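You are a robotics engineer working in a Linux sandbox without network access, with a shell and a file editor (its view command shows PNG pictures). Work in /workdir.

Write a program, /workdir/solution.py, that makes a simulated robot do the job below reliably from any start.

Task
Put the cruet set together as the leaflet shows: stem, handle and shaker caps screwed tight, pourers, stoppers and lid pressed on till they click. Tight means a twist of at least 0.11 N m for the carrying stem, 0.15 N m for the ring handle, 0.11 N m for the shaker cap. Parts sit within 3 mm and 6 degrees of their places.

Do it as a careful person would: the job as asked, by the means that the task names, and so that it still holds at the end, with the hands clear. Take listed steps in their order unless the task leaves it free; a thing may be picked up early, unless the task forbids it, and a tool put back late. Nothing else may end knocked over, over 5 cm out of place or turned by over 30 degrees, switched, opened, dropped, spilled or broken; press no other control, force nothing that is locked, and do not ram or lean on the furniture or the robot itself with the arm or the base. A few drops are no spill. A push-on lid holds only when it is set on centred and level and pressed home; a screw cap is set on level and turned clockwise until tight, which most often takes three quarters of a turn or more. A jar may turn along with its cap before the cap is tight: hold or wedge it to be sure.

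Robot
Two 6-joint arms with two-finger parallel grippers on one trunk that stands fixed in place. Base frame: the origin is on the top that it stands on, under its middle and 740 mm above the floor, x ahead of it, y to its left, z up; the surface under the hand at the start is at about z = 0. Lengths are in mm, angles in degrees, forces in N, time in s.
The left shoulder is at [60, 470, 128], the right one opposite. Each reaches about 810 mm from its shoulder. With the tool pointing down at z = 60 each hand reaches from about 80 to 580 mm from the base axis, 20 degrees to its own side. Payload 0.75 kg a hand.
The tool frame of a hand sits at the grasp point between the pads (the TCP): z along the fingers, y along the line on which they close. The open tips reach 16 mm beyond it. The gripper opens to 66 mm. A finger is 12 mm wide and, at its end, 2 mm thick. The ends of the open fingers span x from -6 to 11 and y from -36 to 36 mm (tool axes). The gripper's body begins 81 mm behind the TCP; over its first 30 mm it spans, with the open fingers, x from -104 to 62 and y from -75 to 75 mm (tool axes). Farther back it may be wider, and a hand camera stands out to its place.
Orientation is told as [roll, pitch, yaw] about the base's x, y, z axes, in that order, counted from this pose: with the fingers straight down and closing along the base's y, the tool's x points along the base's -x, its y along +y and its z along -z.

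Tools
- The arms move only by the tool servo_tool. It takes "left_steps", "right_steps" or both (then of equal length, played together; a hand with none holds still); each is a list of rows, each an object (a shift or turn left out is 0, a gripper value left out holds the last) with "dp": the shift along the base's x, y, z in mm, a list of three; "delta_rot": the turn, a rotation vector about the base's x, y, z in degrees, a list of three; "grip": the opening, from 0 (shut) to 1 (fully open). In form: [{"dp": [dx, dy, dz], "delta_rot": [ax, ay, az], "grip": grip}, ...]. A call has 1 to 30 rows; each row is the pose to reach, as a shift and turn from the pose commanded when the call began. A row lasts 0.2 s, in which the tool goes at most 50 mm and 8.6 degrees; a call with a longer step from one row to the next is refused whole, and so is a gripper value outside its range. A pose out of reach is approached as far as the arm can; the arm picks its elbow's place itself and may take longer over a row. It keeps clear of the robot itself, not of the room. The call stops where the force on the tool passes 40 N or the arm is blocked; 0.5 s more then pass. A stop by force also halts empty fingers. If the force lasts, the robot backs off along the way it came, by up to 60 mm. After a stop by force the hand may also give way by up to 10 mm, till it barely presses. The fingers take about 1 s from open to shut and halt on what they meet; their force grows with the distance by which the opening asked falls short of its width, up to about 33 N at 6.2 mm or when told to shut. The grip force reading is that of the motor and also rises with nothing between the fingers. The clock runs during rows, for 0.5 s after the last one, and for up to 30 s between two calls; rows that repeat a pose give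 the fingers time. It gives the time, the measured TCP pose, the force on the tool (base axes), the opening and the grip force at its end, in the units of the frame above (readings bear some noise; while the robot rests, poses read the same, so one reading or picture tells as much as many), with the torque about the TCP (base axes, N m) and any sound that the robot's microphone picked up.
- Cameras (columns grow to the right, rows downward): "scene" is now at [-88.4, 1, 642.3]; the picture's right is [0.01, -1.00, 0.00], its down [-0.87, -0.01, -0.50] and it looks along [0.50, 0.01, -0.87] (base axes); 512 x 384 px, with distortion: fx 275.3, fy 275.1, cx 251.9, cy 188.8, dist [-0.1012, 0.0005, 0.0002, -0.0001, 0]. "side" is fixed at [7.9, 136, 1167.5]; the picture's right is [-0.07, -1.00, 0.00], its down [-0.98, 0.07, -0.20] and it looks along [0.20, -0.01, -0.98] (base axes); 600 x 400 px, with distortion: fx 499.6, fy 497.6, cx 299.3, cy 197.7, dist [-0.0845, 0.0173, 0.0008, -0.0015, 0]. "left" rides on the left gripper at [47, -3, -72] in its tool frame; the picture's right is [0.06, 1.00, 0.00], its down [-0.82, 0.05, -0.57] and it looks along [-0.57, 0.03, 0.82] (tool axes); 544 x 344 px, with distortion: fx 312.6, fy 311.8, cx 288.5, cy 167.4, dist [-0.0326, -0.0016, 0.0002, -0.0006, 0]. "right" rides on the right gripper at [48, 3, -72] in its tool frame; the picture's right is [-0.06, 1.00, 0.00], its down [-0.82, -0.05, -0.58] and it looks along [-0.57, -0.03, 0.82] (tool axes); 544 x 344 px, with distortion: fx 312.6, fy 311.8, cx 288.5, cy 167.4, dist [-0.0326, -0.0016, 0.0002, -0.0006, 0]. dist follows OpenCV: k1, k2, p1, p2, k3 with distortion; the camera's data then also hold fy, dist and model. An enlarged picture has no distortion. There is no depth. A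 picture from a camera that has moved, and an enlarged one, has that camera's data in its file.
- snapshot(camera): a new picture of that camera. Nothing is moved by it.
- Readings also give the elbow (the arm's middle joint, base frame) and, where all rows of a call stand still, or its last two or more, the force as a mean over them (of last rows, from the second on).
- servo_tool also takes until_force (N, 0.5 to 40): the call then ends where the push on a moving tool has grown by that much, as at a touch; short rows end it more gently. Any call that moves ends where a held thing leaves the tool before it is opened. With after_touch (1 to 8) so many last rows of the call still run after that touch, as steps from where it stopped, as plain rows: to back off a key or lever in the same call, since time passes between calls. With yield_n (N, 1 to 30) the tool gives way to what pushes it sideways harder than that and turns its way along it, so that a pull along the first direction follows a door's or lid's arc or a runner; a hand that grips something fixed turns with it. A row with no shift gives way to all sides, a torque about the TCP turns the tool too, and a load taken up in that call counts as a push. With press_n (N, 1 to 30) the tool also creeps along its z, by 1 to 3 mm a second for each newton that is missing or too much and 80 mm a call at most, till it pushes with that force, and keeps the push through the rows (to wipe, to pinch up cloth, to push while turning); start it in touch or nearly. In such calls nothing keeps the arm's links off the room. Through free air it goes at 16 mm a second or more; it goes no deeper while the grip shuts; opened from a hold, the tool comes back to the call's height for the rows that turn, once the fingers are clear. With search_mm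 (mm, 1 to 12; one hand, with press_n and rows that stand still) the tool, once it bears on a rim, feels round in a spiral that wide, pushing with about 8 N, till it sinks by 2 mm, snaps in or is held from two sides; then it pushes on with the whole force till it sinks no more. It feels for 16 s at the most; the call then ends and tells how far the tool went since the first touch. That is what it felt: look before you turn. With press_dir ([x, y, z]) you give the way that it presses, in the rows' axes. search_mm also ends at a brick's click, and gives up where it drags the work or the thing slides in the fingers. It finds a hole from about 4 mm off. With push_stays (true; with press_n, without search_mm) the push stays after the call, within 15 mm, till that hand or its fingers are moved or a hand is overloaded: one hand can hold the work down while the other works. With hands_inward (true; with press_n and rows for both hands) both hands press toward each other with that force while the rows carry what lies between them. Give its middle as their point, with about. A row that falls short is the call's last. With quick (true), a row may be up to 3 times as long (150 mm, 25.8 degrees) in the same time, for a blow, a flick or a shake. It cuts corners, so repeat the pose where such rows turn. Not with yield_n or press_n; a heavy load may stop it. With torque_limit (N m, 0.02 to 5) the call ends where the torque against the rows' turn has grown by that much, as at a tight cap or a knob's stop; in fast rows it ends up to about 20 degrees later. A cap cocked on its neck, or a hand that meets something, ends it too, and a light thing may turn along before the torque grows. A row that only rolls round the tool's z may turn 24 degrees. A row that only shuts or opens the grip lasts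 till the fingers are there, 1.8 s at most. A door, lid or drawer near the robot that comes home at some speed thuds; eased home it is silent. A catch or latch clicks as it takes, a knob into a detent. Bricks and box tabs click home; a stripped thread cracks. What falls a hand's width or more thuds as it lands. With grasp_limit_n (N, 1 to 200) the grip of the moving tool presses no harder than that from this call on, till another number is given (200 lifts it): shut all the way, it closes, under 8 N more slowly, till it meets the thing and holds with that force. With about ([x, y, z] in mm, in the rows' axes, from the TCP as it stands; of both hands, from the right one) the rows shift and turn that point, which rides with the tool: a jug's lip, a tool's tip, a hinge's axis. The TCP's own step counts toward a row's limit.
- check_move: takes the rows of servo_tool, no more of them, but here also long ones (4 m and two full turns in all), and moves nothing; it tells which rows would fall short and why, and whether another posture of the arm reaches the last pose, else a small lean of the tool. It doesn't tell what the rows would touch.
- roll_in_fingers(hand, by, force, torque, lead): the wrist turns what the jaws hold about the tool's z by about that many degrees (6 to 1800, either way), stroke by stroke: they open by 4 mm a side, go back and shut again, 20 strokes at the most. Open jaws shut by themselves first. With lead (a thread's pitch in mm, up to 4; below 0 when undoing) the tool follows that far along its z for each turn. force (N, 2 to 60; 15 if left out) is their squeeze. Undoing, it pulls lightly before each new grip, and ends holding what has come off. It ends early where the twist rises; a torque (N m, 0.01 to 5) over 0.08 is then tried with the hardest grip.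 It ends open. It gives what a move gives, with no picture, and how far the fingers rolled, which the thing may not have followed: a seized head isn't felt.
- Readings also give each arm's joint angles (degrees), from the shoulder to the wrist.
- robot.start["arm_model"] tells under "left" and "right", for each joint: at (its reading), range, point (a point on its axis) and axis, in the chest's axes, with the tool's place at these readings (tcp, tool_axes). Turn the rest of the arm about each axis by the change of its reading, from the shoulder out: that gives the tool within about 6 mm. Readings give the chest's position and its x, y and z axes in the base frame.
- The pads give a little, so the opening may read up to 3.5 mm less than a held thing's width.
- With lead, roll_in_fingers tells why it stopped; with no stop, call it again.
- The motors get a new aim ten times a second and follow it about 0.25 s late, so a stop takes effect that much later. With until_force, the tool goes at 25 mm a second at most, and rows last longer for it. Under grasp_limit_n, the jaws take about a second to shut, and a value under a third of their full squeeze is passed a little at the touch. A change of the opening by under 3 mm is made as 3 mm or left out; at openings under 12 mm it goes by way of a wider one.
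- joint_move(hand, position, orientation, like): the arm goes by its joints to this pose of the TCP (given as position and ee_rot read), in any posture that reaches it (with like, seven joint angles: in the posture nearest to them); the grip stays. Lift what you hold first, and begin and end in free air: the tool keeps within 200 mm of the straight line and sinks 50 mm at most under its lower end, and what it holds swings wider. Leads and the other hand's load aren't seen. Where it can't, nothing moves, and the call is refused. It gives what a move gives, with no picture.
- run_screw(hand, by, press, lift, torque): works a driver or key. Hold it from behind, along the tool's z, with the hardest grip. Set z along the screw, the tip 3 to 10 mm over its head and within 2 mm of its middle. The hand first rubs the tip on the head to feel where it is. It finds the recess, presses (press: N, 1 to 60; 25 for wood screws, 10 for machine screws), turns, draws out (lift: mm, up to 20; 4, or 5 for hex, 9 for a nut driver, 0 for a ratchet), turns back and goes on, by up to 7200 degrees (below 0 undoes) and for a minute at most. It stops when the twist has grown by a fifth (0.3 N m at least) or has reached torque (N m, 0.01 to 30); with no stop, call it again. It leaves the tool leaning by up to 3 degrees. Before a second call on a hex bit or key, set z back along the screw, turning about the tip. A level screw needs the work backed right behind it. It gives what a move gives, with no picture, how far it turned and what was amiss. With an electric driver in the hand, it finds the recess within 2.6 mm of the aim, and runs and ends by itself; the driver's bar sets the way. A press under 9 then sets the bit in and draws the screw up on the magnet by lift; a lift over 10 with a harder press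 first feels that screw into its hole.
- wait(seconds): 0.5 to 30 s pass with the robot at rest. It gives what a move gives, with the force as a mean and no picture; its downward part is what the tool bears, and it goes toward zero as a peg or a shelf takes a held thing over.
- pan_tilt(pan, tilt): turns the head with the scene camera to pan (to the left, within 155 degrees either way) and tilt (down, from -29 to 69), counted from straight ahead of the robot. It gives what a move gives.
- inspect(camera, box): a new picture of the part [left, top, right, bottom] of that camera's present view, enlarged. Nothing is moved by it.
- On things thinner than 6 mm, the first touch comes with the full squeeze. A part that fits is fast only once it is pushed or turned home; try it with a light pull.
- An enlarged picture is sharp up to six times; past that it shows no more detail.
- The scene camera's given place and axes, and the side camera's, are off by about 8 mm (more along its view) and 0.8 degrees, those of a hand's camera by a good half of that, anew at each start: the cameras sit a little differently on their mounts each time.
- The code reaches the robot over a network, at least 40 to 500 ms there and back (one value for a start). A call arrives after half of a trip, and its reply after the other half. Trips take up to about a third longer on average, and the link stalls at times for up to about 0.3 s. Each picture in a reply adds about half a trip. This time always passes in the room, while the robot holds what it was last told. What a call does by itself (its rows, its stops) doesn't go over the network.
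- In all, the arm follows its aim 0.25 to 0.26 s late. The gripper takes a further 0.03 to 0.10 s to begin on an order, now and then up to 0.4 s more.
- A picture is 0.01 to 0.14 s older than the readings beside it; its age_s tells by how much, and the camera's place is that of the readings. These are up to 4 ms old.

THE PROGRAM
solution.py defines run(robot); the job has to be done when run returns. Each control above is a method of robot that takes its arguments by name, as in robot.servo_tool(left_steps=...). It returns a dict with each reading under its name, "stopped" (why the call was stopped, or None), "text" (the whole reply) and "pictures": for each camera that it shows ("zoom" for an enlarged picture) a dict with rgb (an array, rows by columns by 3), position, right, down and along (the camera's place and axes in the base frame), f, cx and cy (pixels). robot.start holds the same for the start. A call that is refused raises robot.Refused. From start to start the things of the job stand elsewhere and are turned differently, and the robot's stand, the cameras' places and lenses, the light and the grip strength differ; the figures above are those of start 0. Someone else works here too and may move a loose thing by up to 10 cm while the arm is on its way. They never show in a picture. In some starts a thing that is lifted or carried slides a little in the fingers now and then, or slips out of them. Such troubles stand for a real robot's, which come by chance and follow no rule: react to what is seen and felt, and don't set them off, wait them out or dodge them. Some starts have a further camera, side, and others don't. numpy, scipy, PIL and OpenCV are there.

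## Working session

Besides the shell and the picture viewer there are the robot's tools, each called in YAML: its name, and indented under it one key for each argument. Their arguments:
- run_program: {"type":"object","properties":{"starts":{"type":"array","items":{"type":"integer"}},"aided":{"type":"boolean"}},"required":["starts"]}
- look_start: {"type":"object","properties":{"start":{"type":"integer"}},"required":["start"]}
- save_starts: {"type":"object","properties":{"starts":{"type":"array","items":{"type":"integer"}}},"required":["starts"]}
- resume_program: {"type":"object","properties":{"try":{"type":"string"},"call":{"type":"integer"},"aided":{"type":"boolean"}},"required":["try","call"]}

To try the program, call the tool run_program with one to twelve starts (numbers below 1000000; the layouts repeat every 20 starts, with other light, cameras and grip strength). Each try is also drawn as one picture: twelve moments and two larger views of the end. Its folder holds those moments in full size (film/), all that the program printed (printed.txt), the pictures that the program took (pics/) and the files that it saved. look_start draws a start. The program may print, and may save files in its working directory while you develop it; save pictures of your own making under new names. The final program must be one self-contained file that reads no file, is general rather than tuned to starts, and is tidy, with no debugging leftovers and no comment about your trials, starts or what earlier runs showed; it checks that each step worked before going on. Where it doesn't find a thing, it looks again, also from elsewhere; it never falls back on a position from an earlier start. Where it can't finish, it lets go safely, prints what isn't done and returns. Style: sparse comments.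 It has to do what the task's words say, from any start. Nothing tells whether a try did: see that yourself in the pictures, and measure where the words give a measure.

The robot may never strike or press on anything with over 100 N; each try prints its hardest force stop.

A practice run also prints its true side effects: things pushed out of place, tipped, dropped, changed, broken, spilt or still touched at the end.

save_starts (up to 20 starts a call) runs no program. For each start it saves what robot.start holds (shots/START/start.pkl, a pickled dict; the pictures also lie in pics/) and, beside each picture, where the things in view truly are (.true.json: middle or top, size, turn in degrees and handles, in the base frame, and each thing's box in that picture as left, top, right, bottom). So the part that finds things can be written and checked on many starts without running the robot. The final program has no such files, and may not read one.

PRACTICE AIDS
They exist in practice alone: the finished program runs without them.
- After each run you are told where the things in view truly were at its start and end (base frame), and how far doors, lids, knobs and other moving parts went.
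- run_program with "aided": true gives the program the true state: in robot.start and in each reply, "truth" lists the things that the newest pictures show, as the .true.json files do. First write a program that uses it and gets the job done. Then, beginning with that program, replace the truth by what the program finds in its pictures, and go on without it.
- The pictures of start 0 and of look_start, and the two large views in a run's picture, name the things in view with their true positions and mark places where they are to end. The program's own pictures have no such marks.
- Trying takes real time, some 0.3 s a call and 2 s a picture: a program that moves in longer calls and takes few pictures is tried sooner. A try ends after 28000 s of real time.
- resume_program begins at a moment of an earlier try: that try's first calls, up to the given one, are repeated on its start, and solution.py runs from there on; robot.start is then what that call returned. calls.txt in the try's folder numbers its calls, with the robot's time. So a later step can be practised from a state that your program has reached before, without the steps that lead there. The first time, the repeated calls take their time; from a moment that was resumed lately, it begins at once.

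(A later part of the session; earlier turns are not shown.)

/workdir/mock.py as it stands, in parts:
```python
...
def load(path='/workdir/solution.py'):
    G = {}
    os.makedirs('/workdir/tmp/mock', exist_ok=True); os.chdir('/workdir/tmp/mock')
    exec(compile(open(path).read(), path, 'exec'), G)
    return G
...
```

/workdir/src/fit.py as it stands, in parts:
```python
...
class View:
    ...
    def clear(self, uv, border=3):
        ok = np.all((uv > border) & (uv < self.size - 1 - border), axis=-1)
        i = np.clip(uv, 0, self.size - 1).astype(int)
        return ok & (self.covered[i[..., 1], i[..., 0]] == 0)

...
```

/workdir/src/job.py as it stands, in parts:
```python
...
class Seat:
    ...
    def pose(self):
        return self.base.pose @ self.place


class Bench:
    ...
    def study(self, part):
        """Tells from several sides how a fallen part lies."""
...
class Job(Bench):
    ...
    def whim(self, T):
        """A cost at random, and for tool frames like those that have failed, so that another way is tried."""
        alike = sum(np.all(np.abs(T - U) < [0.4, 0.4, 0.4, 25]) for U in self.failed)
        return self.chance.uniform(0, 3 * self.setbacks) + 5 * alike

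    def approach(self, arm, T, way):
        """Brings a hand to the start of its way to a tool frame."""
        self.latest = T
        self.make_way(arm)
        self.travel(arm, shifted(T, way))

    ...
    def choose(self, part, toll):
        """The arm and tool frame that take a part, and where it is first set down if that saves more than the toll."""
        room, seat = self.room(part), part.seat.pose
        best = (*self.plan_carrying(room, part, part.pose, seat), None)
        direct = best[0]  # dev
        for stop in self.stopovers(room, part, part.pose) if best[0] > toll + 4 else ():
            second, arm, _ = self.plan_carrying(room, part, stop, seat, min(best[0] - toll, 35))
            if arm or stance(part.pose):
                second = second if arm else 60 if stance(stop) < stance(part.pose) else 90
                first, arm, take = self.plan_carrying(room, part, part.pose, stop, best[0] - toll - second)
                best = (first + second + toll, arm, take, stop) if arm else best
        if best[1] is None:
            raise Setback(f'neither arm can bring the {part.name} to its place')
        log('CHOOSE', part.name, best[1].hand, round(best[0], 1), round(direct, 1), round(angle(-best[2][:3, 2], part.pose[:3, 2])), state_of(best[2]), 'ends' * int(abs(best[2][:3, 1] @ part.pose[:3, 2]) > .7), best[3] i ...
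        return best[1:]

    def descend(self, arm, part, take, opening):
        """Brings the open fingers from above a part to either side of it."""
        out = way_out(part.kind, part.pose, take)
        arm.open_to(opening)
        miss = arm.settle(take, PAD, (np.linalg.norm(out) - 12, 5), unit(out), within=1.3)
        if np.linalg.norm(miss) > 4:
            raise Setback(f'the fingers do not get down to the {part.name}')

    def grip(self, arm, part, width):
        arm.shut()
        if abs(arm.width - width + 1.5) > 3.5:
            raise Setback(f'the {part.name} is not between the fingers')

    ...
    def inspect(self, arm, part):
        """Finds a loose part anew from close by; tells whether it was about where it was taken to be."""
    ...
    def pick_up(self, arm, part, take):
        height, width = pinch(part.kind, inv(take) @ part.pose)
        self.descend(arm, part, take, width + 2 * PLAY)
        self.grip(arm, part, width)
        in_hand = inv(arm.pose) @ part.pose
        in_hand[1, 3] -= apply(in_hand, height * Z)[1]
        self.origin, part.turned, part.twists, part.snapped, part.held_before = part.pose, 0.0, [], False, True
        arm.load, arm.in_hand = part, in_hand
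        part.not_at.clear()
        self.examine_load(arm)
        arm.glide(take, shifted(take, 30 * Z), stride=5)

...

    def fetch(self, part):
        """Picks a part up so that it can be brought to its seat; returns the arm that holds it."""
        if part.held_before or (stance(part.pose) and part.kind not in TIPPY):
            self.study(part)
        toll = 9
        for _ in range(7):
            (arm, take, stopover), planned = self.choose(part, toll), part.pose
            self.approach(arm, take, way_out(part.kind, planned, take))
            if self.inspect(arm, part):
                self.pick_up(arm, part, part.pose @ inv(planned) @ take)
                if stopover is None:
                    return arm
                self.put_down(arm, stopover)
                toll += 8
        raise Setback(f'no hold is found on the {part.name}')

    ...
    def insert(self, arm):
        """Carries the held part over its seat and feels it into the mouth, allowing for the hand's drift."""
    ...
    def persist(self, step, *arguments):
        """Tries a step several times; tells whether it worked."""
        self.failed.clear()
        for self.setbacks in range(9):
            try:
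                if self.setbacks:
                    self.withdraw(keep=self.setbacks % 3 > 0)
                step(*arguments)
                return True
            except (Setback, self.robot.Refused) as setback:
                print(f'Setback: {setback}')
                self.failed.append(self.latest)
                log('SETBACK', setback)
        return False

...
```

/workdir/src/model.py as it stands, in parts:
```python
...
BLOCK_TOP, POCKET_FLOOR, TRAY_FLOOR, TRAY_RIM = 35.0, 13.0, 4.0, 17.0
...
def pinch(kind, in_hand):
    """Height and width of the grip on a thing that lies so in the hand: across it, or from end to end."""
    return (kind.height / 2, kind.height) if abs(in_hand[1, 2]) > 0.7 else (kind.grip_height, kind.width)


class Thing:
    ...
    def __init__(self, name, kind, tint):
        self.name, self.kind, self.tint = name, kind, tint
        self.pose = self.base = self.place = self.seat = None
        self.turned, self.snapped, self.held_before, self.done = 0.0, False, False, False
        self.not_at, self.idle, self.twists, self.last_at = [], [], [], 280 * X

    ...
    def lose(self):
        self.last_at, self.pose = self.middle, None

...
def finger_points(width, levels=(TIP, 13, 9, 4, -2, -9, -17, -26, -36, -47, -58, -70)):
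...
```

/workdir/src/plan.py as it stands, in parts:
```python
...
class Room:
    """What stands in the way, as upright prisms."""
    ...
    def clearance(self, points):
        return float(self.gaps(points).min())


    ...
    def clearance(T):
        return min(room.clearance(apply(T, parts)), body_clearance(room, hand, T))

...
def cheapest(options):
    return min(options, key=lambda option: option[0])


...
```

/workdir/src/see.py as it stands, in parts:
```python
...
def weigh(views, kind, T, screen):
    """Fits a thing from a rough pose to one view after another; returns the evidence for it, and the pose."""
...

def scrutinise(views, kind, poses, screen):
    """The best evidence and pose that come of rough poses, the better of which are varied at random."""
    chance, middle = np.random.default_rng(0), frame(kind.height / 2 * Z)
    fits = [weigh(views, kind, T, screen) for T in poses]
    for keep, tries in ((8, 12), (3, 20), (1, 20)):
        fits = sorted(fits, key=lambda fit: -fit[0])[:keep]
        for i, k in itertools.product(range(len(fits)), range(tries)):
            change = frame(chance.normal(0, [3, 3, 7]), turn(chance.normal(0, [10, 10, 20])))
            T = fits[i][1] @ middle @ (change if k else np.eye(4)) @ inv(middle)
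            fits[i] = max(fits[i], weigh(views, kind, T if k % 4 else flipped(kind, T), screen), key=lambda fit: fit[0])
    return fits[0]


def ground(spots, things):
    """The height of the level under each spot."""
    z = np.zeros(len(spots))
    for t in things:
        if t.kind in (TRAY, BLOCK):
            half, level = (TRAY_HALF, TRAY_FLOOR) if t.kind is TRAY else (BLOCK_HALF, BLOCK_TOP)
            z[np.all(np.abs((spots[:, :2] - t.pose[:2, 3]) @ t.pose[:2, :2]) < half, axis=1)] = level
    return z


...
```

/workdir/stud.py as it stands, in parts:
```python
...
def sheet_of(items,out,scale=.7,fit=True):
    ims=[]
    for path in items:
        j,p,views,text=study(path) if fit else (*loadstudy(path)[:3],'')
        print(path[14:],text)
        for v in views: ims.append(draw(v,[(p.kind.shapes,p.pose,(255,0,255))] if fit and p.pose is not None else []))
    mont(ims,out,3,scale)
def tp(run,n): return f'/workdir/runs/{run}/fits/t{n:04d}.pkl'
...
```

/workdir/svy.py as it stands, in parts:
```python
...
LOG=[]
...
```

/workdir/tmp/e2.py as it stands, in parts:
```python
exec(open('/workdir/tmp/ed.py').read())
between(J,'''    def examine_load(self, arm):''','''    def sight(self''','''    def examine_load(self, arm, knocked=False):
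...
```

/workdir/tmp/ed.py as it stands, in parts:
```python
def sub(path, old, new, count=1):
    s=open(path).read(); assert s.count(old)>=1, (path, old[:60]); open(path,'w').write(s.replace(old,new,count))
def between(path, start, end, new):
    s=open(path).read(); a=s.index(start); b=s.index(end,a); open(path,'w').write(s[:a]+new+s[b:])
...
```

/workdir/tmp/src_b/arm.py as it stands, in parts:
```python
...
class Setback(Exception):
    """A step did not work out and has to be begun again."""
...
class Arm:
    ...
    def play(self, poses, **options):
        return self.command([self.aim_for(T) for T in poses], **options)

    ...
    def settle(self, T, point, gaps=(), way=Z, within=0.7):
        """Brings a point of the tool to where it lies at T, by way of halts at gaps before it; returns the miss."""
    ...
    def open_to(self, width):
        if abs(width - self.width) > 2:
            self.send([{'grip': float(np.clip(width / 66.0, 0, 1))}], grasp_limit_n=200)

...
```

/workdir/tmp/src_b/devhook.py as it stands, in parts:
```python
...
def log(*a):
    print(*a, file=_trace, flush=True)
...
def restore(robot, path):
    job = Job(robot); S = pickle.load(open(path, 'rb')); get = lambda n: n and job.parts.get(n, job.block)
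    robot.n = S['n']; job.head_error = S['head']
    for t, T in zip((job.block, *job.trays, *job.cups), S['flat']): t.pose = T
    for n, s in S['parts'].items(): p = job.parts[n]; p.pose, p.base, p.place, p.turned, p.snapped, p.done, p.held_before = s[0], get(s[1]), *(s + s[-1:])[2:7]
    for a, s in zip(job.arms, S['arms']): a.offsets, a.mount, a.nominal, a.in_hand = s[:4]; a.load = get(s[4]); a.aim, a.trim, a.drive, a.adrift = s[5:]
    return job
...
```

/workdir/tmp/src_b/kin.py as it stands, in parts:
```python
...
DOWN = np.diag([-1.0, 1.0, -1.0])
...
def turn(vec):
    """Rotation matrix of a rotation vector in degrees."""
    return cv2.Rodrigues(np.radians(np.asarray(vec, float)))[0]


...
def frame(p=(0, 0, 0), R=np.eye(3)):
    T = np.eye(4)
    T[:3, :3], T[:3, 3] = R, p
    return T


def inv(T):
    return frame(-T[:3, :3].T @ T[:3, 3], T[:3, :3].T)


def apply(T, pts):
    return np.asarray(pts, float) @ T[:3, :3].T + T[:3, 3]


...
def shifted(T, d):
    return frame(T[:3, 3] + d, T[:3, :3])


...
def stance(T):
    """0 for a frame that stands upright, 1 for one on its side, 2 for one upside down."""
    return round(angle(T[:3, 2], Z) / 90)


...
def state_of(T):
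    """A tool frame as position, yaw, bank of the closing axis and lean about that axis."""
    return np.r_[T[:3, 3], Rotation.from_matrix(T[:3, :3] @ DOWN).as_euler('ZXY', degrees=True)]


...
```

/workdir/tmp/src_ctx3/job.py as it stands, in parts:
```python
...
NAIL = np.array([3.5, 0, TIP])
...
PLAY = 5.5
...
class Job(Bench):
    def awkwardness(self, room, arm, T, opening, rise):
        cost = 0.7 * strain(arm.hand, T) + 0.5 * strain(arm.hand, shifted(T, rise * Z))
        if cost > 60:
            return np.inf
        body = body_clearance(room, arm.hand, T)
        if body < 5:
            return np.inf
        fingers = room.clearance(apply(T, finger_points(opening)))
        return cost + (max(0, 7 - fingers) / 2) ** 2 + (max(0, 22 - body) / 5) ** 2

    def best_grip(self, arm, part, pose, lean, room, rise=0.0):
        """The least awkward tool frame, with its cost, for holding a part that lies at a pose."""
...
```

```bash
cd /workdir; python3 - <<'E'
import sys; sys.path.insert(0,'/workdir')
from stud import *
sheet_of([tp('032_start1027',896),tp('032_start1027',925),tp('032_start1033',1117),tp('032_start1022',681)],'/workdir/tmp/a.png',0.7,False)
E
```

```text
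032_start1027/fits/t0896.pkl 
032_start1027/fits/t0925.pkl 
032_start1033/fits/t1117.pkl 
032_start1022/fits/t0681.pkl 
```

View /workdir/tmp/a.png

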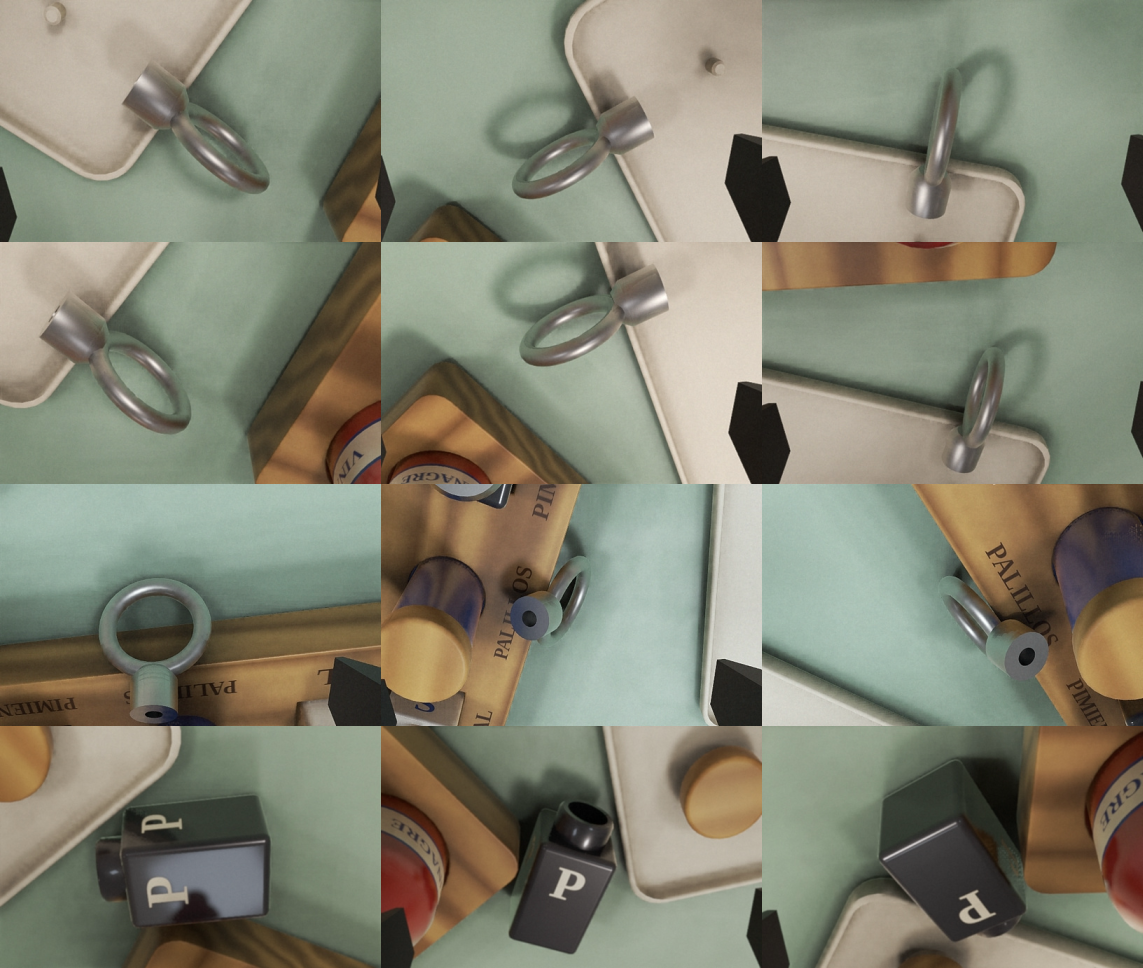

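```bash
cd /workdir; for r in runs/02[3-9]_* runs/03*; do [ -f $r/trace.txt ] && grep -H '^CHOOSE\|^PRESS\|^SCREW' $r/trace.txt | sed 's/runs.//; s/.trace.txt//' | awk '{for(i=2;i<7;i++) if($i ~ /^[0-9]+\.[0-9]$/){ if($i>33) print; break}}' | cut -c1-150; done | head -60
```

```text
023_start175:CHOOSE ring right 34.5 inf 110 [ 434.1 -139.8   25.8   45.5    0.   -22.4] (array([ 130., -140.,    9.]), array([1., 0., 0.]))
024_start196:CHOOSE oil stopper left 121.5 121.5 87 [251.8 239.8  23.2 117.7 -25.   -3.1] False
024_start196:CHOOSE oil stopper left 207.9 207.9 87 [255.3 239.8  21.3 117.7 -25.   -2.1] False
024_start196:CHOOSE oil stopper left 177.9 177.9 87 [257.8 238.8  21.2 116.6 -25.   -2.2] False
024_start196:CHOOSE oil stopper left 209.2 209.2 87 [261.1 239.3  21.2 116.4 -25.   -2.1] False
024_start196:CHOOSE oil stopper left 205.7 205.7 93 [263.1 239.9  21.2 117.2 -25.    4.1] False
024_start196:CHOOSE oil stopper left 207.7 207.7 81 [266.7 236.8  21.  116.6 -25.   -8.2] False
026_start235:CHOOSE oil pourer left 36.6 42.0 90 [304.6 376.9  27.8 -62.9  -0.2  25. ] ends (array([285.7, 308. ,  17.4]), array([0.8, 0.6, 0. ]))
027_start255:CHOOSE oil pourer left 33.7 40.3 90 [307.  376.3  28.  -63.1  -0.2  25. ] ends (array([285.7, 308. ,  17.4]), array([0.8, 0.6, 0. ]))
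028_start263:CHOOSE stem left 3755.7 3758.0 75 [350.4 188.2  22.3 -96.8  25.   15. ]  (array([135., 180.,  15.]), array([1., 0., 0.]))
028_start263:CHOOSE stem left 3433.1 3433.1 78 [348.  191.8  21.8 -96.1  24.9  17. ]  False
028_start265:CHOOSE salt cap left 39.0 inf 140 [196.6 229.6  18.8  75.    0.   40. ]  (array([266.9, 142.5,  19.1]), array([-0.9, -0.3,  0. ]))
030_start300:CHOOSE salt cap left 90.9 180.4 60 [174.1  15.6  25.3 -85.3  25.  -29.9]  (array([186.9,  37.5,  15.1]), array([-0.9,  0.3,  0. ]))
030_start300:CHOOSE salt cap left 34.9 1273.9 90 [508.5 291.1  25.6 -91.2   7.4   9. ] ends (array([394.4,   4.7,  15.1]), array([ 0.8, -0.6,  0. ]))
030_start300:CHOOSE salt cap left 34.9 638.9 90 [ 505.1  295.1   25.3 -179.5   -8.8   11.6]  (array([198.7, 187.2,  19.1]), array([ 0.2, -1. ,  0. ]))
030_start300:CHOOSE salt cap left 38.9 638.3 38 [511.2 293.1  25.9  -2.2   9.  -48.5]  (array([400.,   0.,   0.]), array([0., 0., 1.]))
030_start333:CHOOSE pepper shaker right 33.4 inf 105 [ 221.1 -318.5   30.6   38.4    0.    14.8]  (array([ 289.2, -370.9,   17. ]), array([ 0.3, -0.9,
030_start335:CHOOSE salt shaker left 64.9 64.9 53 [ 311.7 -113.8   30.2  173.7    0.    37. ]  False
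030_start336:CHOOSE pot left 54.2 72.7 80 [146.8 112.3  26.4 176.2  17.  -10. ]  (array([ 65. , 120. ,  16.2]), array([1., 0., 0.]))
030_start336:CHOOSE pot left 52.5 79.1 90 [142.9 110.6  26.4 175.9  17.    0. ]  (array([ 65. , 120. ,  16.2]), array([1., 0., 0.]))
030_start339:CHOOSE oil pourer left 45.2 53.2 90 [262.8 292.1  29.8 -64.3   0.   -0. ] ends (array([309.3, 416.2,  13.4]), array([-0.5, -0.9,  0. ]))
030_start339:CHOOSE pepper shaker left 46.9 59.2 33 [ 89.2  29.9  25.4 -69.5   0.  -55.8]  (array([100.,   0.,   0.]), array([0., 0., 1.]))
030_start339:CHOOSE ring right 152.7 152.7 0 [167.  -91.1  24.5  77.7 -18.8   0. ]  False
030_start339:CHOOSE ring right 227.2 227.2 0 [ 168.4  -91.7   26.  -101.6   22.5    0. ]  False
030_start339:CHOOSE ring right 279.3 279.3 0 [172.3 -77.3  25.2  77.9 -23.2   0. ]  False
030_start339:CHOOSE ring right 534.0 534.0 15 [ 174.9  -82.1   25.1 -108.4   26.2   15. ]  False
030_start339:CHOOSE ring right 310.5 316.5 0 [173.1 -77.7  24.   77.9 -23.7   0. ]  (array([ 320., -360.,    4.]), array([0., 0., 1.]))
031_start1003:CHOOSE stem right 60.4 66.2 63 [311.4 135.9  29.6  95.3 -16.7 -38.3]  (array([ 160., -160.,    4.]), array([0., 0., 1.]))
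031_start1003:CHOOSE ring right 44.8 59.3 115 [ 298.2 -145.6   31.5  170.6    0.     5.6]  (array([ 110.2, -180. ,   14.4]), array([ 1. ,  0. , -0.1])
031_start1003:CHOOSE ring right 60.6 84.5 105 [ 305.8 -148.6   31.2  166.7    0.    -3.6]  (array([ 110.2, -180. ,   14.4]), array([ 1. ,  0. , -0.1])
031_start1003:CHOOSE ring right 78.2 inf 115 [ 311.3 -172.2   31.  -144.8    0.     7.1]  (array([ 289.5, -191.7,   14.4]), array([-0.3, -0.9, -0.1]))
031_start1009:CHOOSE salt shaker left 34.5 inf 110 [263.1 336.8  38.3  -3.2   0.  -21.2]  (array([ 109.2, -110.9,   17. ]), array([ 0.3, -0.9,  0. ]))
031_start1009:CHOOSE pepper cap right 396.3 555.5 90 [345.8 -81.3  22.9 102.3  24.  -17.4]  (array([ 123.7, -133.7,   15.1]), array([-0.5, -0.9,  0. ]
031_start1009:CHOOSE pepper cap right 1043.1 1078.6 85 [ 344.2  -78.4   26.7 -174.1  -24.7    5.2]  (array([ 294.4, -395.3,   15.1]), array([ 0.8, -0.
031_start1016:CHOOSE vinegar cruet right 47.0 inf 100 [ 455.5 -326.2   37.7 -162.3   23.6  -10.8]  (array([ 467.3, -294.6,   24.8]), array([-0.2, -1. 
031_start1016:CHOOSE lid right 64.1 64.1 68 [ 254.2 -383.8   29.5  146.8   25.   -25.2]  False
032_start1022:CHOOSE pepper shaker right 71.2 71.2 53 [ 291.4 -177.9   24.5  146.7    0.   -37.1]  False
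032_start1022:CHOOSE pepper shaker right 82.3 82.3 43 [ 293.7 -177.6   23.5  148.     0.   -47.1]  False
032_start1022:CHOOSE pepper shaker right 82.1 85.6 53 [ 292.1 -176.5   24.8  148.     0.   -37.2]  (array([ 200., -140.,    0.]), array([0., 0., 1.]))
032_start1022:CHOOSE pepper shaker right 94.3 94.3 48 [ 293.7 -175.8   24.4  149.6    0.   -42.1]  False
032_start1022:CHOOSE pepper shaker right 110.3 110.3 48 [ 295.3 -175.6   24.4  153.6    0.   -42.1]  False
032_start1022:CHOOSE pepper shaker right 128.7 128.7 48 [ 295.1 -175.4   24.3  153.8    0.   -42.2]  False
032_start1022:CHOOSE pepper shaker right 138.7 149.9 48 [ 295.5 -175.2   24.5  154.     0.   -42.2]  (array([ 320., -340.,    4.]), array([0., 0., 1.]
032_start1025:CHOOSE pot right 37.5 52.5 75 [143.5  70.2  29.4  10.6   0.  -14.6]  (array([ 234.6, -165.2,   16.2]), array([-1. ,  0.1,  0. ]))
032_start1027:CHOOSE salt cap left 58.2 inf 135 [192.9 134.9  20.   74.1   0.  -45. ]  (array([298.7, 407.2,  15.1]), array([ 0.2, -1. ,  0. ]))
032_start1027:CHOOSE ring right 290.2 290.2 0 [ 375.8 -194.     6.7  -89.8    0.     0. ]  False
032_start1027:CHOOSE ring right 297.7 297.7 0 [ 375.8 -188.6    6.6  -89.9    0.     0. ]  False
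032_start1027:CHOOSE ring right 119.8 119.8 30 [ 375.9 -202.9   10.8  -89.9   -0.1    0.3]  False
032_start1027:CHOOSE ring right 84.6 84.6 30 [ 376.4 -202.4   13.2  -90.1    0.6   -1.2]  False
032_start1027:CHOOSE ring right 305.1 305.1 0 [ 375.8 -190.9    6.7  -89.2    0.     0. ]  False
032_start1027:CHOOSE ring right 287.4 287.4 0 [ 375.9 -190.6    7.2  -89.2    0.     0. ]  False
032_start1027:CHOOSE ring right 299.8 299.8 0 [ 376.  -192.7    7.1  -89.1    0.     0. ]  False
032_start1027:CHOOSE ring right 300.0 300.0 0 [ 375.9 -192.5    7.1  -89.2    0.     0. ]  False
032_start1038:CHOOSE pepper shaker right 155.5 inf 95 [ 333.6 -352.9   34.8  163.    43.5    6.8]  (array([ 169., -140.,   17.]), array([1., 0., 0.]))
```

```bash
cd /workdir; python3 - <<'E'
exec(open('/workdir/tmp/ed.py').read())
between(S,"def scrutinise(","def ground(",'''def scrutinise(views, kind, poses, screen):
    """The best evidence and pose that come of rough poses; the better ones are turned over and varied at random."""
    chance, middle = np.random.default_rng(0), frame(kind.height / 2 * Z)
    overturns = [frame(R=turn(degrees * axis)) for axis in (X, Y, Z) for degrees in (-90, 90, 180)]
    fits = [weigh(views, kind, T, screen) for T in poses]
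    for keep, tries in ((8, 8), (3, 16), (1, 16)):
        fits = sorted(fits, key=lambda fit: -fit[0])[:keep]
        for i in range(len(fits)):
            slight = [frame(chance.normal(0, [3, 3, 7]), turn(chance.normal(0, [10, 10, 20]))) for _ in range(tries)]
            for change in slight + overturns:
                fit = weigh(views, kind, fits[i][1] @ middle @ change @ inv(middle), screen)
                fits[i] = max(fits[i], fit, key=lambda fit: fit[0])
    return fits[0]


''')
sub(P,"""    fingers = room.clearance(apply(T, finger_points(opening)))
    return cost +""","""    fingers = room.clearance(apply(T, finger_points(opening)))
    if fingers < -1.5:
        return np.inf
    return cost +""")
sub(J,"""        if best[1] is None:
            raise Setback(f'neither arm can bring the {part.name} to its place')
        log('CHOOSE', part.name, best[1].hand,""","""        if best[1]: log('CHOOSE', part.name, best[1].hand,""")
s=open(J).read(); i=s.index("        if best[1]: log('CHOOSE'"); k=s.index('\n',i); open(J,'w').write(s[:k]+'  # dev'+s[k:])
sub(J,"""        height, width = pinch(part.kind, inv(take) @ part.pose)
        self.descend(arm, part, take, width + 2 * PLAY)
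        self.grip(arm, part, width)
""","""        height, width = pinch(part.kind, inv(take) @ part.pose)
        part.misses += 1
        self.descend(arm, part, take, width + 2 * PLAY)
        self.grip(arm, part, width)
""")
sub(J,"""        arm.load, arm.in_hand = part, in_hand
""","""        arm.load, arm.in_hand, part.misses = part, in_hand, 0
""")
sub(M,"self.turned, self.snapped, self.held_before, self.done = 0.0, False, False, False","self.turned, self.misses, self.snapped, self.held_before, self.done = 0.0, 0, False, False, False")
sub(J,"""    def fetch(self, part):""",'''    def shove(self, part):
        """Pushes a part toward free space with the shut fingertips."""
        room, all_around, best = self.room(part), self.room(), (np.inf,)
        points = apply(part.pose, part.kind.points)
        sides = Room([p for p in room.prisms if p[6] > TRAY_FLOOR])
        for heading, rise in itertools.product(range(0, 360, 20), (-2, 6)):
            way = turn(heading * Z) @ X
            gaps = [sides.clearance(points + k * way) for k in range(0, 41, 5)]
            if min(gaps) < min(gaps[0], 2) - 2:
                continue
            behind = (part.middle - points)[np.abs((part.middle - points) @ np.cross(Z, way)) < 12] @ way
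            tip = part.middle + rise * Z - (behind.max(initial=0) + 15) * way
            cost = rise / 4 - gaps[-1] / 3 + np.linalg.norm(part.middle + 40 * way - 280 * X) / 20
            for arm, spin, lean in itertools.product(self.arms, range(0, 360, 45), (0, -20, 20)):
                R = turn(spin * Z) @ turn(lean * Y) @ DOWN
                T = frame(tip - R @ NAIL, R)
                effort = awkwardness(all_around, arm.hand, T, 0, 60 * Z) + self.whim(T)
                if cost + effort < best[0]:
                    effort += max(awkwardness(room, arm.hand, shifted(T, k * way), 0, 60 * Z) for k in (15, 30, 45))
                    best = cheapest([best, (cost + effort, arm, T, way)])
        if best[0] < np.inf:
            _, arm, T, way = best
            log('SHOVE', part.name, round(best[0], 1), arm.hand, state_of(T), way)
            self.approach(arm, T, 60 * Z)
            arm.open_to(0)
            if arm.settle(T, NAIL, [15], within=2)[2] < 5:
                part.misses, part.held_before = 0, True
                part.lose()
                arm.play([shifted(T, k * way) for k in range(5, 46, 5)], until_force=22)

    def fetch(self, part):''')
sub(J,"""            (arm, take, stopover), planned = self.choose(part, toll), part.pose
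""","""            (arm, take, stopover), planned = self.choose(part, toll), part.pose
            if (not arm or part.misses > 2) and (part.held_before or stance(planned)):
                self.shove(part)
            if not arm or part.pose is None:
                break
""")
sub(J,"for self.setbacks in range(9):","for self.setbacks in range(12):")
E
grep -n "def withdraw" -A16 src/job.py; python3 build.py src/devhook.py >/dev/null
cat > tmp/x.py <<'E'
import sys; sys.path.insert(0,'/workdir')
from stud import *
from offl import restore
for run,n,tag in (('032_start1027',925,'ring'),('032_start1033',1117,'ring'),('032_start1022',681,'pepper_shaker')):
    j,p,views,text=study(tp(run,n)); print(text,p.pose[:3,0].round(2))
    job=restore(run,tag); part=job.parts[p.name]; part.pose=p.pose; part.held_before=True; job.setbacks=1
    LOG.clear(); t0=time.process_time(); print(job.choose(part,9)[0],LOG,time.process_time()-t0)
    class Stop(Exception): pass
    def ap(*a): raise Stop
    job.approach=ap; t0=time.process_time()
    try: job.shove(part)
    except Stop: pass
    print(LOG[-1:],part.middle,time.process_time()-t0)
E
python3 - < tmp/x.py
```

```text
757:    def withdraw(self, keep):
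758-        """Takes the hands up and out of the way; what they hold is put back unless it is to be kept."""
759-        for arm in self.arms:
760-            if arm.load:
761-                arm.shut()
762-            elif arm.width < 56 and arm.reply[arm.hand + '_grip_force'] > 5:
763-                arm.open_to(arm.width + 2 * PLAY + 1)
764-            arm.anchor()
765-            here = arm.pose
766-            ways = [rise * Z for rise in (70, 45, 20) if strain(arm.hand, shifted(here, rise * Z)) < np.inf]
767-            if ways and self.room().clearance(apply(here, finger_points(arm.width)) - 20 * Z) < 25:
768-                arm.glide(here, shifted(here, ways[0]), stride=10)
769-            if arm.load and not keep:
770-                self.put_down(arm)
771-        self.park(*self.arms)
772-
773-    def persist(self, step, *arguments):
ok STUDY ring  236 86  err [2. 1. 0.] tilt 86/86 yaw 90/-90.0 cpu 43 [-0.    0.07 -1.  ]
<Arm object at 0x7f1244c2eea0> ['CHOOSE ring right 15.5 15.5 73 [ 375.64 -214.41   33.32  -89.99    0.    -13.26]  False'] 5.151688659999998
['SHOVE ring 15.7 right [ 336.34 -195.98   44.92   45.      0.    -20.  ] [1. 0. 0.]'] [ 375.63 -194.34   22.31] 0.15750045899999776
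ok STUDY ring  231 153  err [-0.  0.  0.] tilt 153/153 yaw -125/152.0 cpu 35 [ 0.82 -0.57  0.  ]
None [] 6.1962265770000045
['SHOVE ring 26.3 right [337.24 -90.73  48.34 -45.     0.    20.  ] [-0.94  0.34  0.  ]'] [293.81 -70.92  28.13] 0.5506287679999957
ok STUDY pepper shaker  251 90  err [ 3. -3. -3.] tilt 90/90 yaw -33/57.0 cpu 47 [0.55 0.84 0.  ]
<Arm object at 0x7f125ea49400> ['CHOOSE pepper shaker right 57.1 57.1 58 [ 290.63 -177.42   24.99  146.66    0.    -32.14]  False'] 4.185419309999986
['SHOVE pepper shaker 10.6 right [ 322.17 -193.54   33.93  -90.      0.     20.  ] [-0.94  0.34  0.  ]'] [ 276.16 -167.89   13.72] 0.31389892900000405
```

```bash
cd /workdir; python3 - <<'E'
exec(open('/workdir/tmp/ed.py').read())
sub(J,"""            if self.inspect(arm, part):
                self.pick_up(arm, part, part.pose @ inv(planned) @ take)
                if stopover is None:
""","""            near, take = self.inspect(arm, part), part.pose @ inv(planned) @ take
            opening = pinch(part.kind, inv(take) @ part.pose)[1] + 2 * PLAY
            if near and self.room(part).clearance(apply(take, finger_points(opening))) > -2:
                self.pick_up(arm, part, take)
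                if stopover is None:
""")
E
sed -n '/def fetch/,/def peck/p' src/job.py; cat src/devhook.py | sed -n 85,111p; grep -n "pepper shaker has slipped\|CHECKPOINT" runs/032_start1022/trace.txt | head -20; sed -n '660,668p' runs/032_start1022/calls.txt | cut -c1-150
```

```text
    def fetch(self, part):
        """Picks a part up so that it can be brought to its seat; returns the arm that holds it."""
        if part.held_before or (stance(part.pose) and part.kind not in TIPPY):
            self.study(part)
        toll = 9
        for _ in range(7):
            (arm, take, stopover), planned = self.choose(part, toll), part.pose
            if (not arm or part.misses > 2) and (part.held_before or stance(planned)):
                self.shove(part)
            if not arm or part.pose is None:
                break
            self.approach(arm, take, way_out(part.kind, planned, take))
            near, take = self.inspect(arm, part), part.pose @ inv(planned) @ take
            opening = pinch(part.kind, inv(take) @ part.pose)[1] + 2 * PLAY
            if near and self.room(part).clearance(apply(take, finger_points(opening))) > -2:
                self.pick_up(arm, part, take)
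                if stopover is None:
                    return arm
                self.put_down(arm, stopover)
                toll += 8
        raise Setback(f'no hold is found on the {part.name}')

    def peck(self, arm, put, clear):
    return f"<{thing.name} {t['centre'][0]:.0f},{t['centre'][1]:.0f} z{t['foot_top_z'][0]:.0f}-{t['foot_top_z'][1]:.0f} y{t['yaw']:.0f} t{t['tilt']} err {e}{' old' * (t['n'] < SPY[0].n - 7)}>" if t else ''
def checkpoint(job, tag):
    name = lambda t: t and t.name
    S = dict(arms=[(a.offsets, a.mount, a.nominal, a.in_hand, name(a.load), a.aim, a.trim, a.drive, a.adrift) for a in job.arms], flat=[t.pose for t in (job.block, *job.trays, *job.cups)], head=job.head_error,
             parts={n: (p.pose, name(p.base), p.place, p.turned, p.snapped, p.done, p.held_before) for n, p in job.parts.items()}, n=SPY[0].n)
    pickle.dump(S, open(f'cp_{tag}.pkl', 'wb')); log('CHECKPOINT', tag, 'call', SPY[0].n, 't', SPY[0].t)
def restore(robot, path):
    job = Job(robot); S = pickle.load(open(path, 'rb')); get = lambda n: n and job.parts.get(n, job.block)
    robot.n = S['n']; job.head_error = S['head']
    for t, T in zip((job.block, *job.trays, *job.cups), S['flat']): t.pose = T
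    for n, s in S['parts'].items(): p = job.parts[n]; p.pose, p.base, p.place, p.turned, p.snapped, p.done, p.held_before = s[0], get(s[1]), *(s + s[-1:])[2:7]
    for a, s in zip(job.arms, S['arms']): a.offsets, a.mount, a.nominal, a.in_hand = s[:4]; a.load = get(s[4]); a.aim, a.trim, a.drive, a.adrift = s[5:]
    return job
RESUME = []
_run = run
def run(robot):
    robot = SPY[0] = Spy(robot)
    try:
        if RESUME:
            job = restore(robot, f'{RESUME[0]}/cp_{RESUME[1]}.pkl')
            for n in RESUME[2:]: job.persist(job.mount, job.parts[n])
            if not RESUME[2:]: job.assemble()
            job.persist(job.withdraw, False)
        else: _run(robot)
    except Exception:
        log(traceback.format_exc()); raise
    log('END t', robot.t, 'cpu', time.process_time())
85:CHECKPOINT stem call 50 t 103.0
356:CHECKPOINT oil_cruet call 217 t 451.5
431:CHECKPOINT vinegar_cruet call 260 t 509.1
504:CHECKPOINT oil_pourer call 302 t 569.3
646:CHECKPOINT vinegar_pourer call 381 t 678.7
773:CHECKPOINT oil_stopper call 461 t 842.0
862:CHECKPOINT vinegar_stopper call 513 t 928.1
942:CHECKPOINT salt_shaker call 561 t 1005.4
998:CHECKPOINT pepper_shaker call 594 t 1048.4
1033:SETBACK the pepper shaker has slipped out of the fingers
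1106:SETBACK the pepper shaker has slipped out of the fingers
1410:CHECKPOINT salt_cap call 845 t 1756.0
1667:CHECKPOINT pot call 946 t 1884.4
1905:CHECKPOINT lid call 1044 t 2044.7
2010:CHECKPOINT ring call 1089 t 2109.3
660 1189.0 s servo_tool
661 1189.1 s inspect
662 1193.6 s servo_tool
663 1193.7 s inspect
664 1197.5 s servo_tool
665 1198.5 s servo_tool
666 1199.4 s joint_move
667 1204.2 s servo_tool
668 1204.3 s inspect
```

```bash
cd /workdir; grep -h "^SURVEY" runs/032_start1022/trace.txt | awk '{print $3}' | xargs; grep -h "^SURVEY" runs/032_start1027/trace.txt | awk '{print $3}' | xargs;  grep -h "^SURVEY" runs/032_start1033/trace.txt | awk '{print $3}' | xargs; ls runs | grep -v "^0[0-9][0-9]_start[0-9]*$" | head; ls exp; cat > exp/res.py <<'E'

_case = [c for c in (('1022', 'pepper_shaker', 681), ('1027', 'ring', 896), ('1033', 'ring', 1117)) if c[0] in os.getcwd().split('/')[-1]][0]
RESUME = [f'/workdir/runs/032_start{_case[0]}', _case[1], _case[1].replace('_', ' ')]
_restore = restore
def restore(robot, path):
    job = _restore(robot, path)
    D = pickle.load(open(f'{RESUME[0]}/fits/t{_case[2]:04d}.pkl', 'rb'))
    part = job.parts[D['name']]
    part.pose, part.held_before = [T for n, k, T in D['things'] if n == part.name][0], True
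    for arm in job.arms: arm.adrift = True
    return job
E
python3 build.py src/devhook.py exp/res.py
```

```text
11 50 56 80 224 267 310 388 411 468 520 568 601 624 673 699 723 748 773 799 825 851 953 978 1051 1096
11 50 56 79 193 227 263 309 331 386 430 481 517 564 587 713 792 831 865 888 917 941 965 992 1016 1040 1064
11 50 56 169 260 307 336 356 423 478 538 565 651 701 737 760 866 955 978 1031 1086 1109 1124 1138 1152 1166 1180 1194 1208
base0.py
drop.py
e1.py
e10.py
e11.py
e12.py
e13.py
e14.py
e15.py
e16.py
e2.py
e3.py
e4.py
e5.py
e6.py
e7.py
e8.py
e9.py
f1.py
f2.py
pano.py
2199 lines
```

resume_program:
  try: "runs/032_start1033"
  call: 1109
  aided: true

```text
start 1033: the program ran to its end; ended at 2836 s after 261 calls; force stops 0; side effects: cruets leaflet on the floor; picture: runs/033_start1033/film.png
truly, at the start (base frame, mm): cruet block middle [325.0, 0.0, 23.0], turned -29.0 degrees; oil cruet middle [405.0, 295.0, 57.0], turned -90.0 degrees; vinegar cruet middle [405.0, -295.0, 50.0], turned -90.0 degrees; salt shaker middle [245.0, 310.0, 35.0], turned -90.0 degrees; pepper shaker middle [245.0, -310.0, 35.0], turned -90.0 degrees; toothpick pot middle [245.0, 188.0, 39.0], turned -90.0 degrees; carrying stem middle [420.0, 190.0, 69.0], turned -90.0 degrees; ring handle middle [420.0, -195.0, 34.0], turned -90.0 degrees; oil pourer middle [298.0, 314.0, 17.0], turned -122.0 degrees; oil stopper middle [385.0, 239.0, 12.0], turned -94.0 degrees; vinegar pourer middle [325.0, -310.0, 24.0], turned -90.0 degrees; vinegar stopper middle [364.0, -219.0, 12.0], turned 3.0 degrees; shaker cap middle [245.0, 250.0, 11.0], turned -90.0 degrees; shaker cap middle [245.0, -250.0, 11.0], turned -90.0 degrees; toothpick lid middle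 [245.0, -188.0, 14.0], turned -90.0 degrees; parts tray middle [330.0, -250.0, 9.0], turned -90.0 degrees
truly, at the end (base frame, mm): cruet block middle [323.0, 6.0, 23.0], turned -26.0 degrees; oil cruet middle [281.0, 66.0, 66.0], turned 39.0 degrees; vinegar cruet middle [396.0, 12.0, 59.0], turned 94.0 degrees; salt shaker middle [249.0, 5.0, 44.0], turned 152.0 degrees; pepper shaker middle [368.0, -52.0, 44.0], turned -118.0 degrees; toothpick pot middle [308.0, -23.0, 48.0], turned -45.0 degrees; carrying stem middle [339.0, 39.0, 100.0], turned -152.0 degrees; ring handle middle [177.0, -31.0, 7.0], turned 86.0 degrees; oil pourer middle [281.0, 66.0, 125.0], turned 23.0 degrees; oil stopper middle [281.0, 66.0, 140.0], turned 68.0 degrees; vinegar pourer middle [396.0, 12.0, 112.0], turned -116.0 degrees; vinegar stopper middle [396.0, 12.0, 127.0], turned 72.0 degrees; shaker cap middle [249.0, 5.0, 72.0], turned -28.0 degrees; shaker cap middle [368.0, -52.0, 72.0], turned 61.0 degrees; toothpick lid middle [308.0, -23.0, 85.0], turned -27.0 degrees; parts tray middle [328.0, -251.0, 9.0], turned -90.0 degrees
Setback: no hold is found on the ring
Setback: the ring is not between the fingers
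Setback: the ring is not where it was seen
Setback: no hold is found on the ring
Setback: no hold is found on the ring
Setback: no hold is found on the ring
Setback: no hold is found on the ring
Setback: no hold is found on the ring
Setback: no hold is found on the ring
Setback: no hold is found on the ring
Setback: no hold is found on the ring
Setback: no hold is found on the ring
```

resume_program:
  try: "runs/032_start1022"
  call: 673
  aided: true

```text
start 1022: the program crashed; ended at 1364 s after 55 calls; force stops 0; side effects: cruet pepper is still touched; picture: runs/034_start1022/film.png
truly, at the start (base frame, mm): cruet block middle [350.0, -39.0, 23.0], turned -152.0 degrees; oil cruet middle [466.0, 252.0, 57.0], turned -91.0 degrees; vinegar cruet middle [455.0, -345.0, 50.0], turned -90.0 degrees; salt shaker middle [307.0, 269.0, 35.0], turned -91.0 degrees; pepper shaker middle [295.0, -360.0, 35.0], turned -90.0 degrees; toothpick pot middle [305.0, 147.0, 39.0], turned -91.0 degrees; carrying stem middle [480.0, 147.0, 69.0], turned -91.0 degrees; ring handle middle [470.0, -245.0, 34.0], turned -90.0 degrees; oil pourer middle [361.0, 276.0, 17.0], turned -141.0 degrees; oil stopper middle [420.0, 181.0, 12.0], turned 107.0 degrees; vinegar pourer middle [375.0, -360.0, 24.0], turned -90.0 degrees; vinegar stopper middle [427.0, -278.0, 12.0], turned 34.0 degrees; shaker cap middle [306.0, 209.0, 11.0], turned -91.0 degrees; shaker cap middle [295.0, -300.0, 11.0], turned -90.0 degrees; toothpick lid middle [295.0, -238.0, 14.0], turned -90.0 degrees; parts tray middle [391.0, 208.0, 9.0], turned -91.0 degrees
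truly, at the end (base frame, mm): cruet block middle [350.0, -40.0, 23.0], turned -153.0 degrees; oil cruet middle [422.0, -44.0, 66.0], turned -92.0 degrees; vinegar cruet middle [311.0, -100.0, 59.0], turned 6.0 degrees; salt shaker middle [394.0, 20.0, 44.0], turned -153.0 degrees; pepper shaker middle [278.0, -39.0, 91.0], turned 117.0 degrees; toothpick pot middle [304.0, 148.0, 39.0], turned -91.0 degrees; carrying stem middle [367.0, -72.0, 100.0], turned 143.0 degrees; ring handle middle [468.0, -244.0, 34.0], turned -90.0 degrees; oil pourer middle [422.0, -44.0, 125.0], turned 129.0 degrees; oil stopper middle [422.0, -44.0, 140.0], turned 63.0 degrees; vinegar pourer middle [311.0, -100.0, 112.0], turned 24.0 degrees; vinegar stopper middle [311.0, -100.0, 127.0], turned -179.0 degrees; shaker cap middle [305.0, 210.0, 11.0], turned -91.0 degrees; shaker cap middle [293.0, -299.0, 11.0], turned -90.0 degrees; toothpick lid middle [293.0, -237.0, 14.0], turned -90.0 degrees; parts tray middle [378.0, -299.0, 9.0], turned -90.0 degrees
Setback: no hold is found on the pepper shaker
Traceback (most recent call last):
  File "solution.py", line 2181, in run
    for n in RESUME[2:]: job.persist(job.mount, job.parts[n])
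                         ~~~~~~~~~~~^^^^^^^^^^^^^^^^^^^^^^^^^
  File "solution.py", line 2051, in persist
    step(*arguments)
    ~~~~^^^^^^^^^^^^
  File "solution.py", line 2021, in mount
    self.insert(next((arm for arm in self.arms if arm.load), None) or self.fetch(part))
    ~~~~~~~~~~~^^^^^^^^^^^^^^^^^^^^^^^^^^^^^^^^^^^^^^^^^^^^^^^^^^^^^^^^^^^^^^^^^^^^^^^^
  File "solution.py", line 1828, in insert
    aside = vantage(self.room(), arm, seat, hover, self.things())
  File "solution.py", line 1002, in vantage
    view = arm.view_from(T, arm.robot.start['pictures'][arm.hand])
  File "solution.py", line 781, in view_from
    view, pts = View(picture, tool @ self.mount), finger_points(self.width, (TIP, -10, -50))
                ~~~~^^^^^^^^^^^^^^^^^^^^^^^^^^^^
  File "solution.py", line 300, in __init__
    self.smooth = cv2.GaussianBlur(self.rgb.astype(np.float32), (0, 0), 0.8)
                  ~~~~~~~~~~~~~~~~^^^^^^^^^^^^^^^^^^^^^^^^^^^^^^^^^^^^^^^^^^
cv2.error: OpenCV(4.12.0) /io/opencv/modules/core/src/matrix.cpp:1097: error: (-215:Assertion failed) dims <= 2 && step[0] > 0 in function 'locateROI'
```

resume_program:
  try: "runs/032_start1027"
  call: 888
  aided: true

```text
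start 1027: the program crashed; ended at 1571 s after 32 calls; force stops 0; side effects: cruet handle is still touched; picture: runs/035_start1027/film.png
truly, at the start (base frame, mm): cruet block middle [278.0, -53.0, 23.0], turned -72.0 degrees; oil cruet middle [356.0, 247.0, 57.0], turned -100.0 degrees; vinegar cruet middle [365.0, -357.0, 50.0], turned -89.0 degrees; salt shaker middle [200.0, 289.0, 35.0], turned -100.0 degrees; pepper shaker middle [205.0, -374.0, 35.0], turned -89.0 degrees; toothpick pot middle [180.0, 169.0, 39.0], turned -100.0 degrees; carrying stem middle [353.0, 141.0, 69.0], turned -100.0 degrees; ring handle middle [379.0, -257.0, 34.0], turned -89.0 degrees; oil pourer middle [299.0, 192.0, 17.0], turned 173.0 degrees; oil stopper middle [241.0, 193.0, 12.0], turned -25.0 degrees; vinegar pourer middle [307.0, -342.0, 17.0], turned 80.0 degrees; vinegar stopper middle [250.0, -300.0, 12.0], turned -58.0 degrees; shaker cap middle [190.0, 230.0, 11.0], turned -100.0 degrees; shaker cap middle [204.0, -314.0, 11.0], turned -89.0 degrees; toothpick lid middle [204.0, -252.0, 14.0], turned -89.0 degrees; parts tray middle [289.0, -313.0, 9.0], turned -89.0 degrees
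truly, at the end (base frame, mm): cruet block middle [278.0, -53.0, 23.0], turned -72.0 degrees; oil cruet middle [293.0, 17.0, 66.0], turned -87.0 degrees; vinegar cruet middle [331.0, -102.0, 59.0], turned 170.0 degrees; salt shaker middle [226.0, -1.0, 44.0], turned -164.0 degrees; pepper shaker middle [267.0, -126.0, 44.0], turned 106.0 degrees; toothpick pot middle [246.0, -64.0, 48.0], turned 69.0 degrees; carrying stem middle [312.0, -42.0, 100.0], turned 60.0 degrees; ring handle middle [312.0, -41.0, 217.0], turned -75.0 degrees; oil pourer middle [293.0, 17.0, 125.0], turned 18.0 degrees; oil stopper middle [293.0, 17.0, 140.0], turned 77.0 degrees; vinegar pourer middle [331.0, -102.0, 112.0], turned -86.0 degrees; vinegar stopper middle [331.0, -102.0, 127.0], turned -85.0 degrees; shaker cap middle [226.0, -1.0, 72.0], turned -134.0 degrees; shaker cap middle [267.0, -126.0, 72.0], turned -29.0 degrees; toothpick lid middle [247.0, -64.0, 86.0], turned 64.0 degrees; orange t-shirt middle [573.0, -141.0, 32.0], its own corners (two of the hem, then the upper outer ends) [[494.0, -145.0, 1.0], [566.0, -137.0, 1.0], [622.0, -239.0, 1.0], [518.0, -64.0, 1.0]], the middle of its top edge [657.0, -164.0, 5.0], 21% lying open
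Traceback (most recent call last):
  File "solution.py", line 2181, in run
    for n in RESUME[2:]: job.persist(job.mount, job.parts[n])
                         ~~~~~~~~~~~^^^^^^^^^^^^^^^^^^^^^^^^^
  File "solution.py", line 2051, in persist
    step(*arguments)
    ~~~~^^^^^^^^^^^^
  File "solution.py", line 2021, in mount
    self.insert(next((arm for arm in self.arms if arm.load), None) or self.fetch(part))
    ~~~~~~~~~~~^^^^^^^^^^^^^^^^^^^^^^^^^^^^^^^^^^^^^^^^^^^^^^^^^^^^^^^^^^^^^^^^^^^^^^^^
  File "solution.py", line 1828, in insert
    aside = vantage(self.room(), arm, seat, hover, self.things())
  File "solution.py", line 1002, in vantage
    view = arm.view_from(T, arm.robot.start['pictures'][arm.hand])
  File "solution.py", line 781, in view_from
    view, pts = View(picture, tool @ self.mount), finger_points(self.width, (TIP, -10, -50))
                ~~~~^^^^^^^^^^^^^^^^^^^^^^^^^^^^
  File "solution.py", line 300, in __init__
    self.smooth = cv2.GaussianBlur(self.rgb.astype(np.float32), (0, 0), 0.8)
                  ~~~~~~~~~~~~~~~~^^^^^^^^^^^^^^^^^^^^^^^^^^^^^^^^^^^^^^^^^^
cv2.error: OpenCV(4.12.0) /io/opencv/modules/core/src/matrix.cpp:1097: error: (-215:Assertion failed) dims <= 2 && step[0] > 0 in function 'locateROI'
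```

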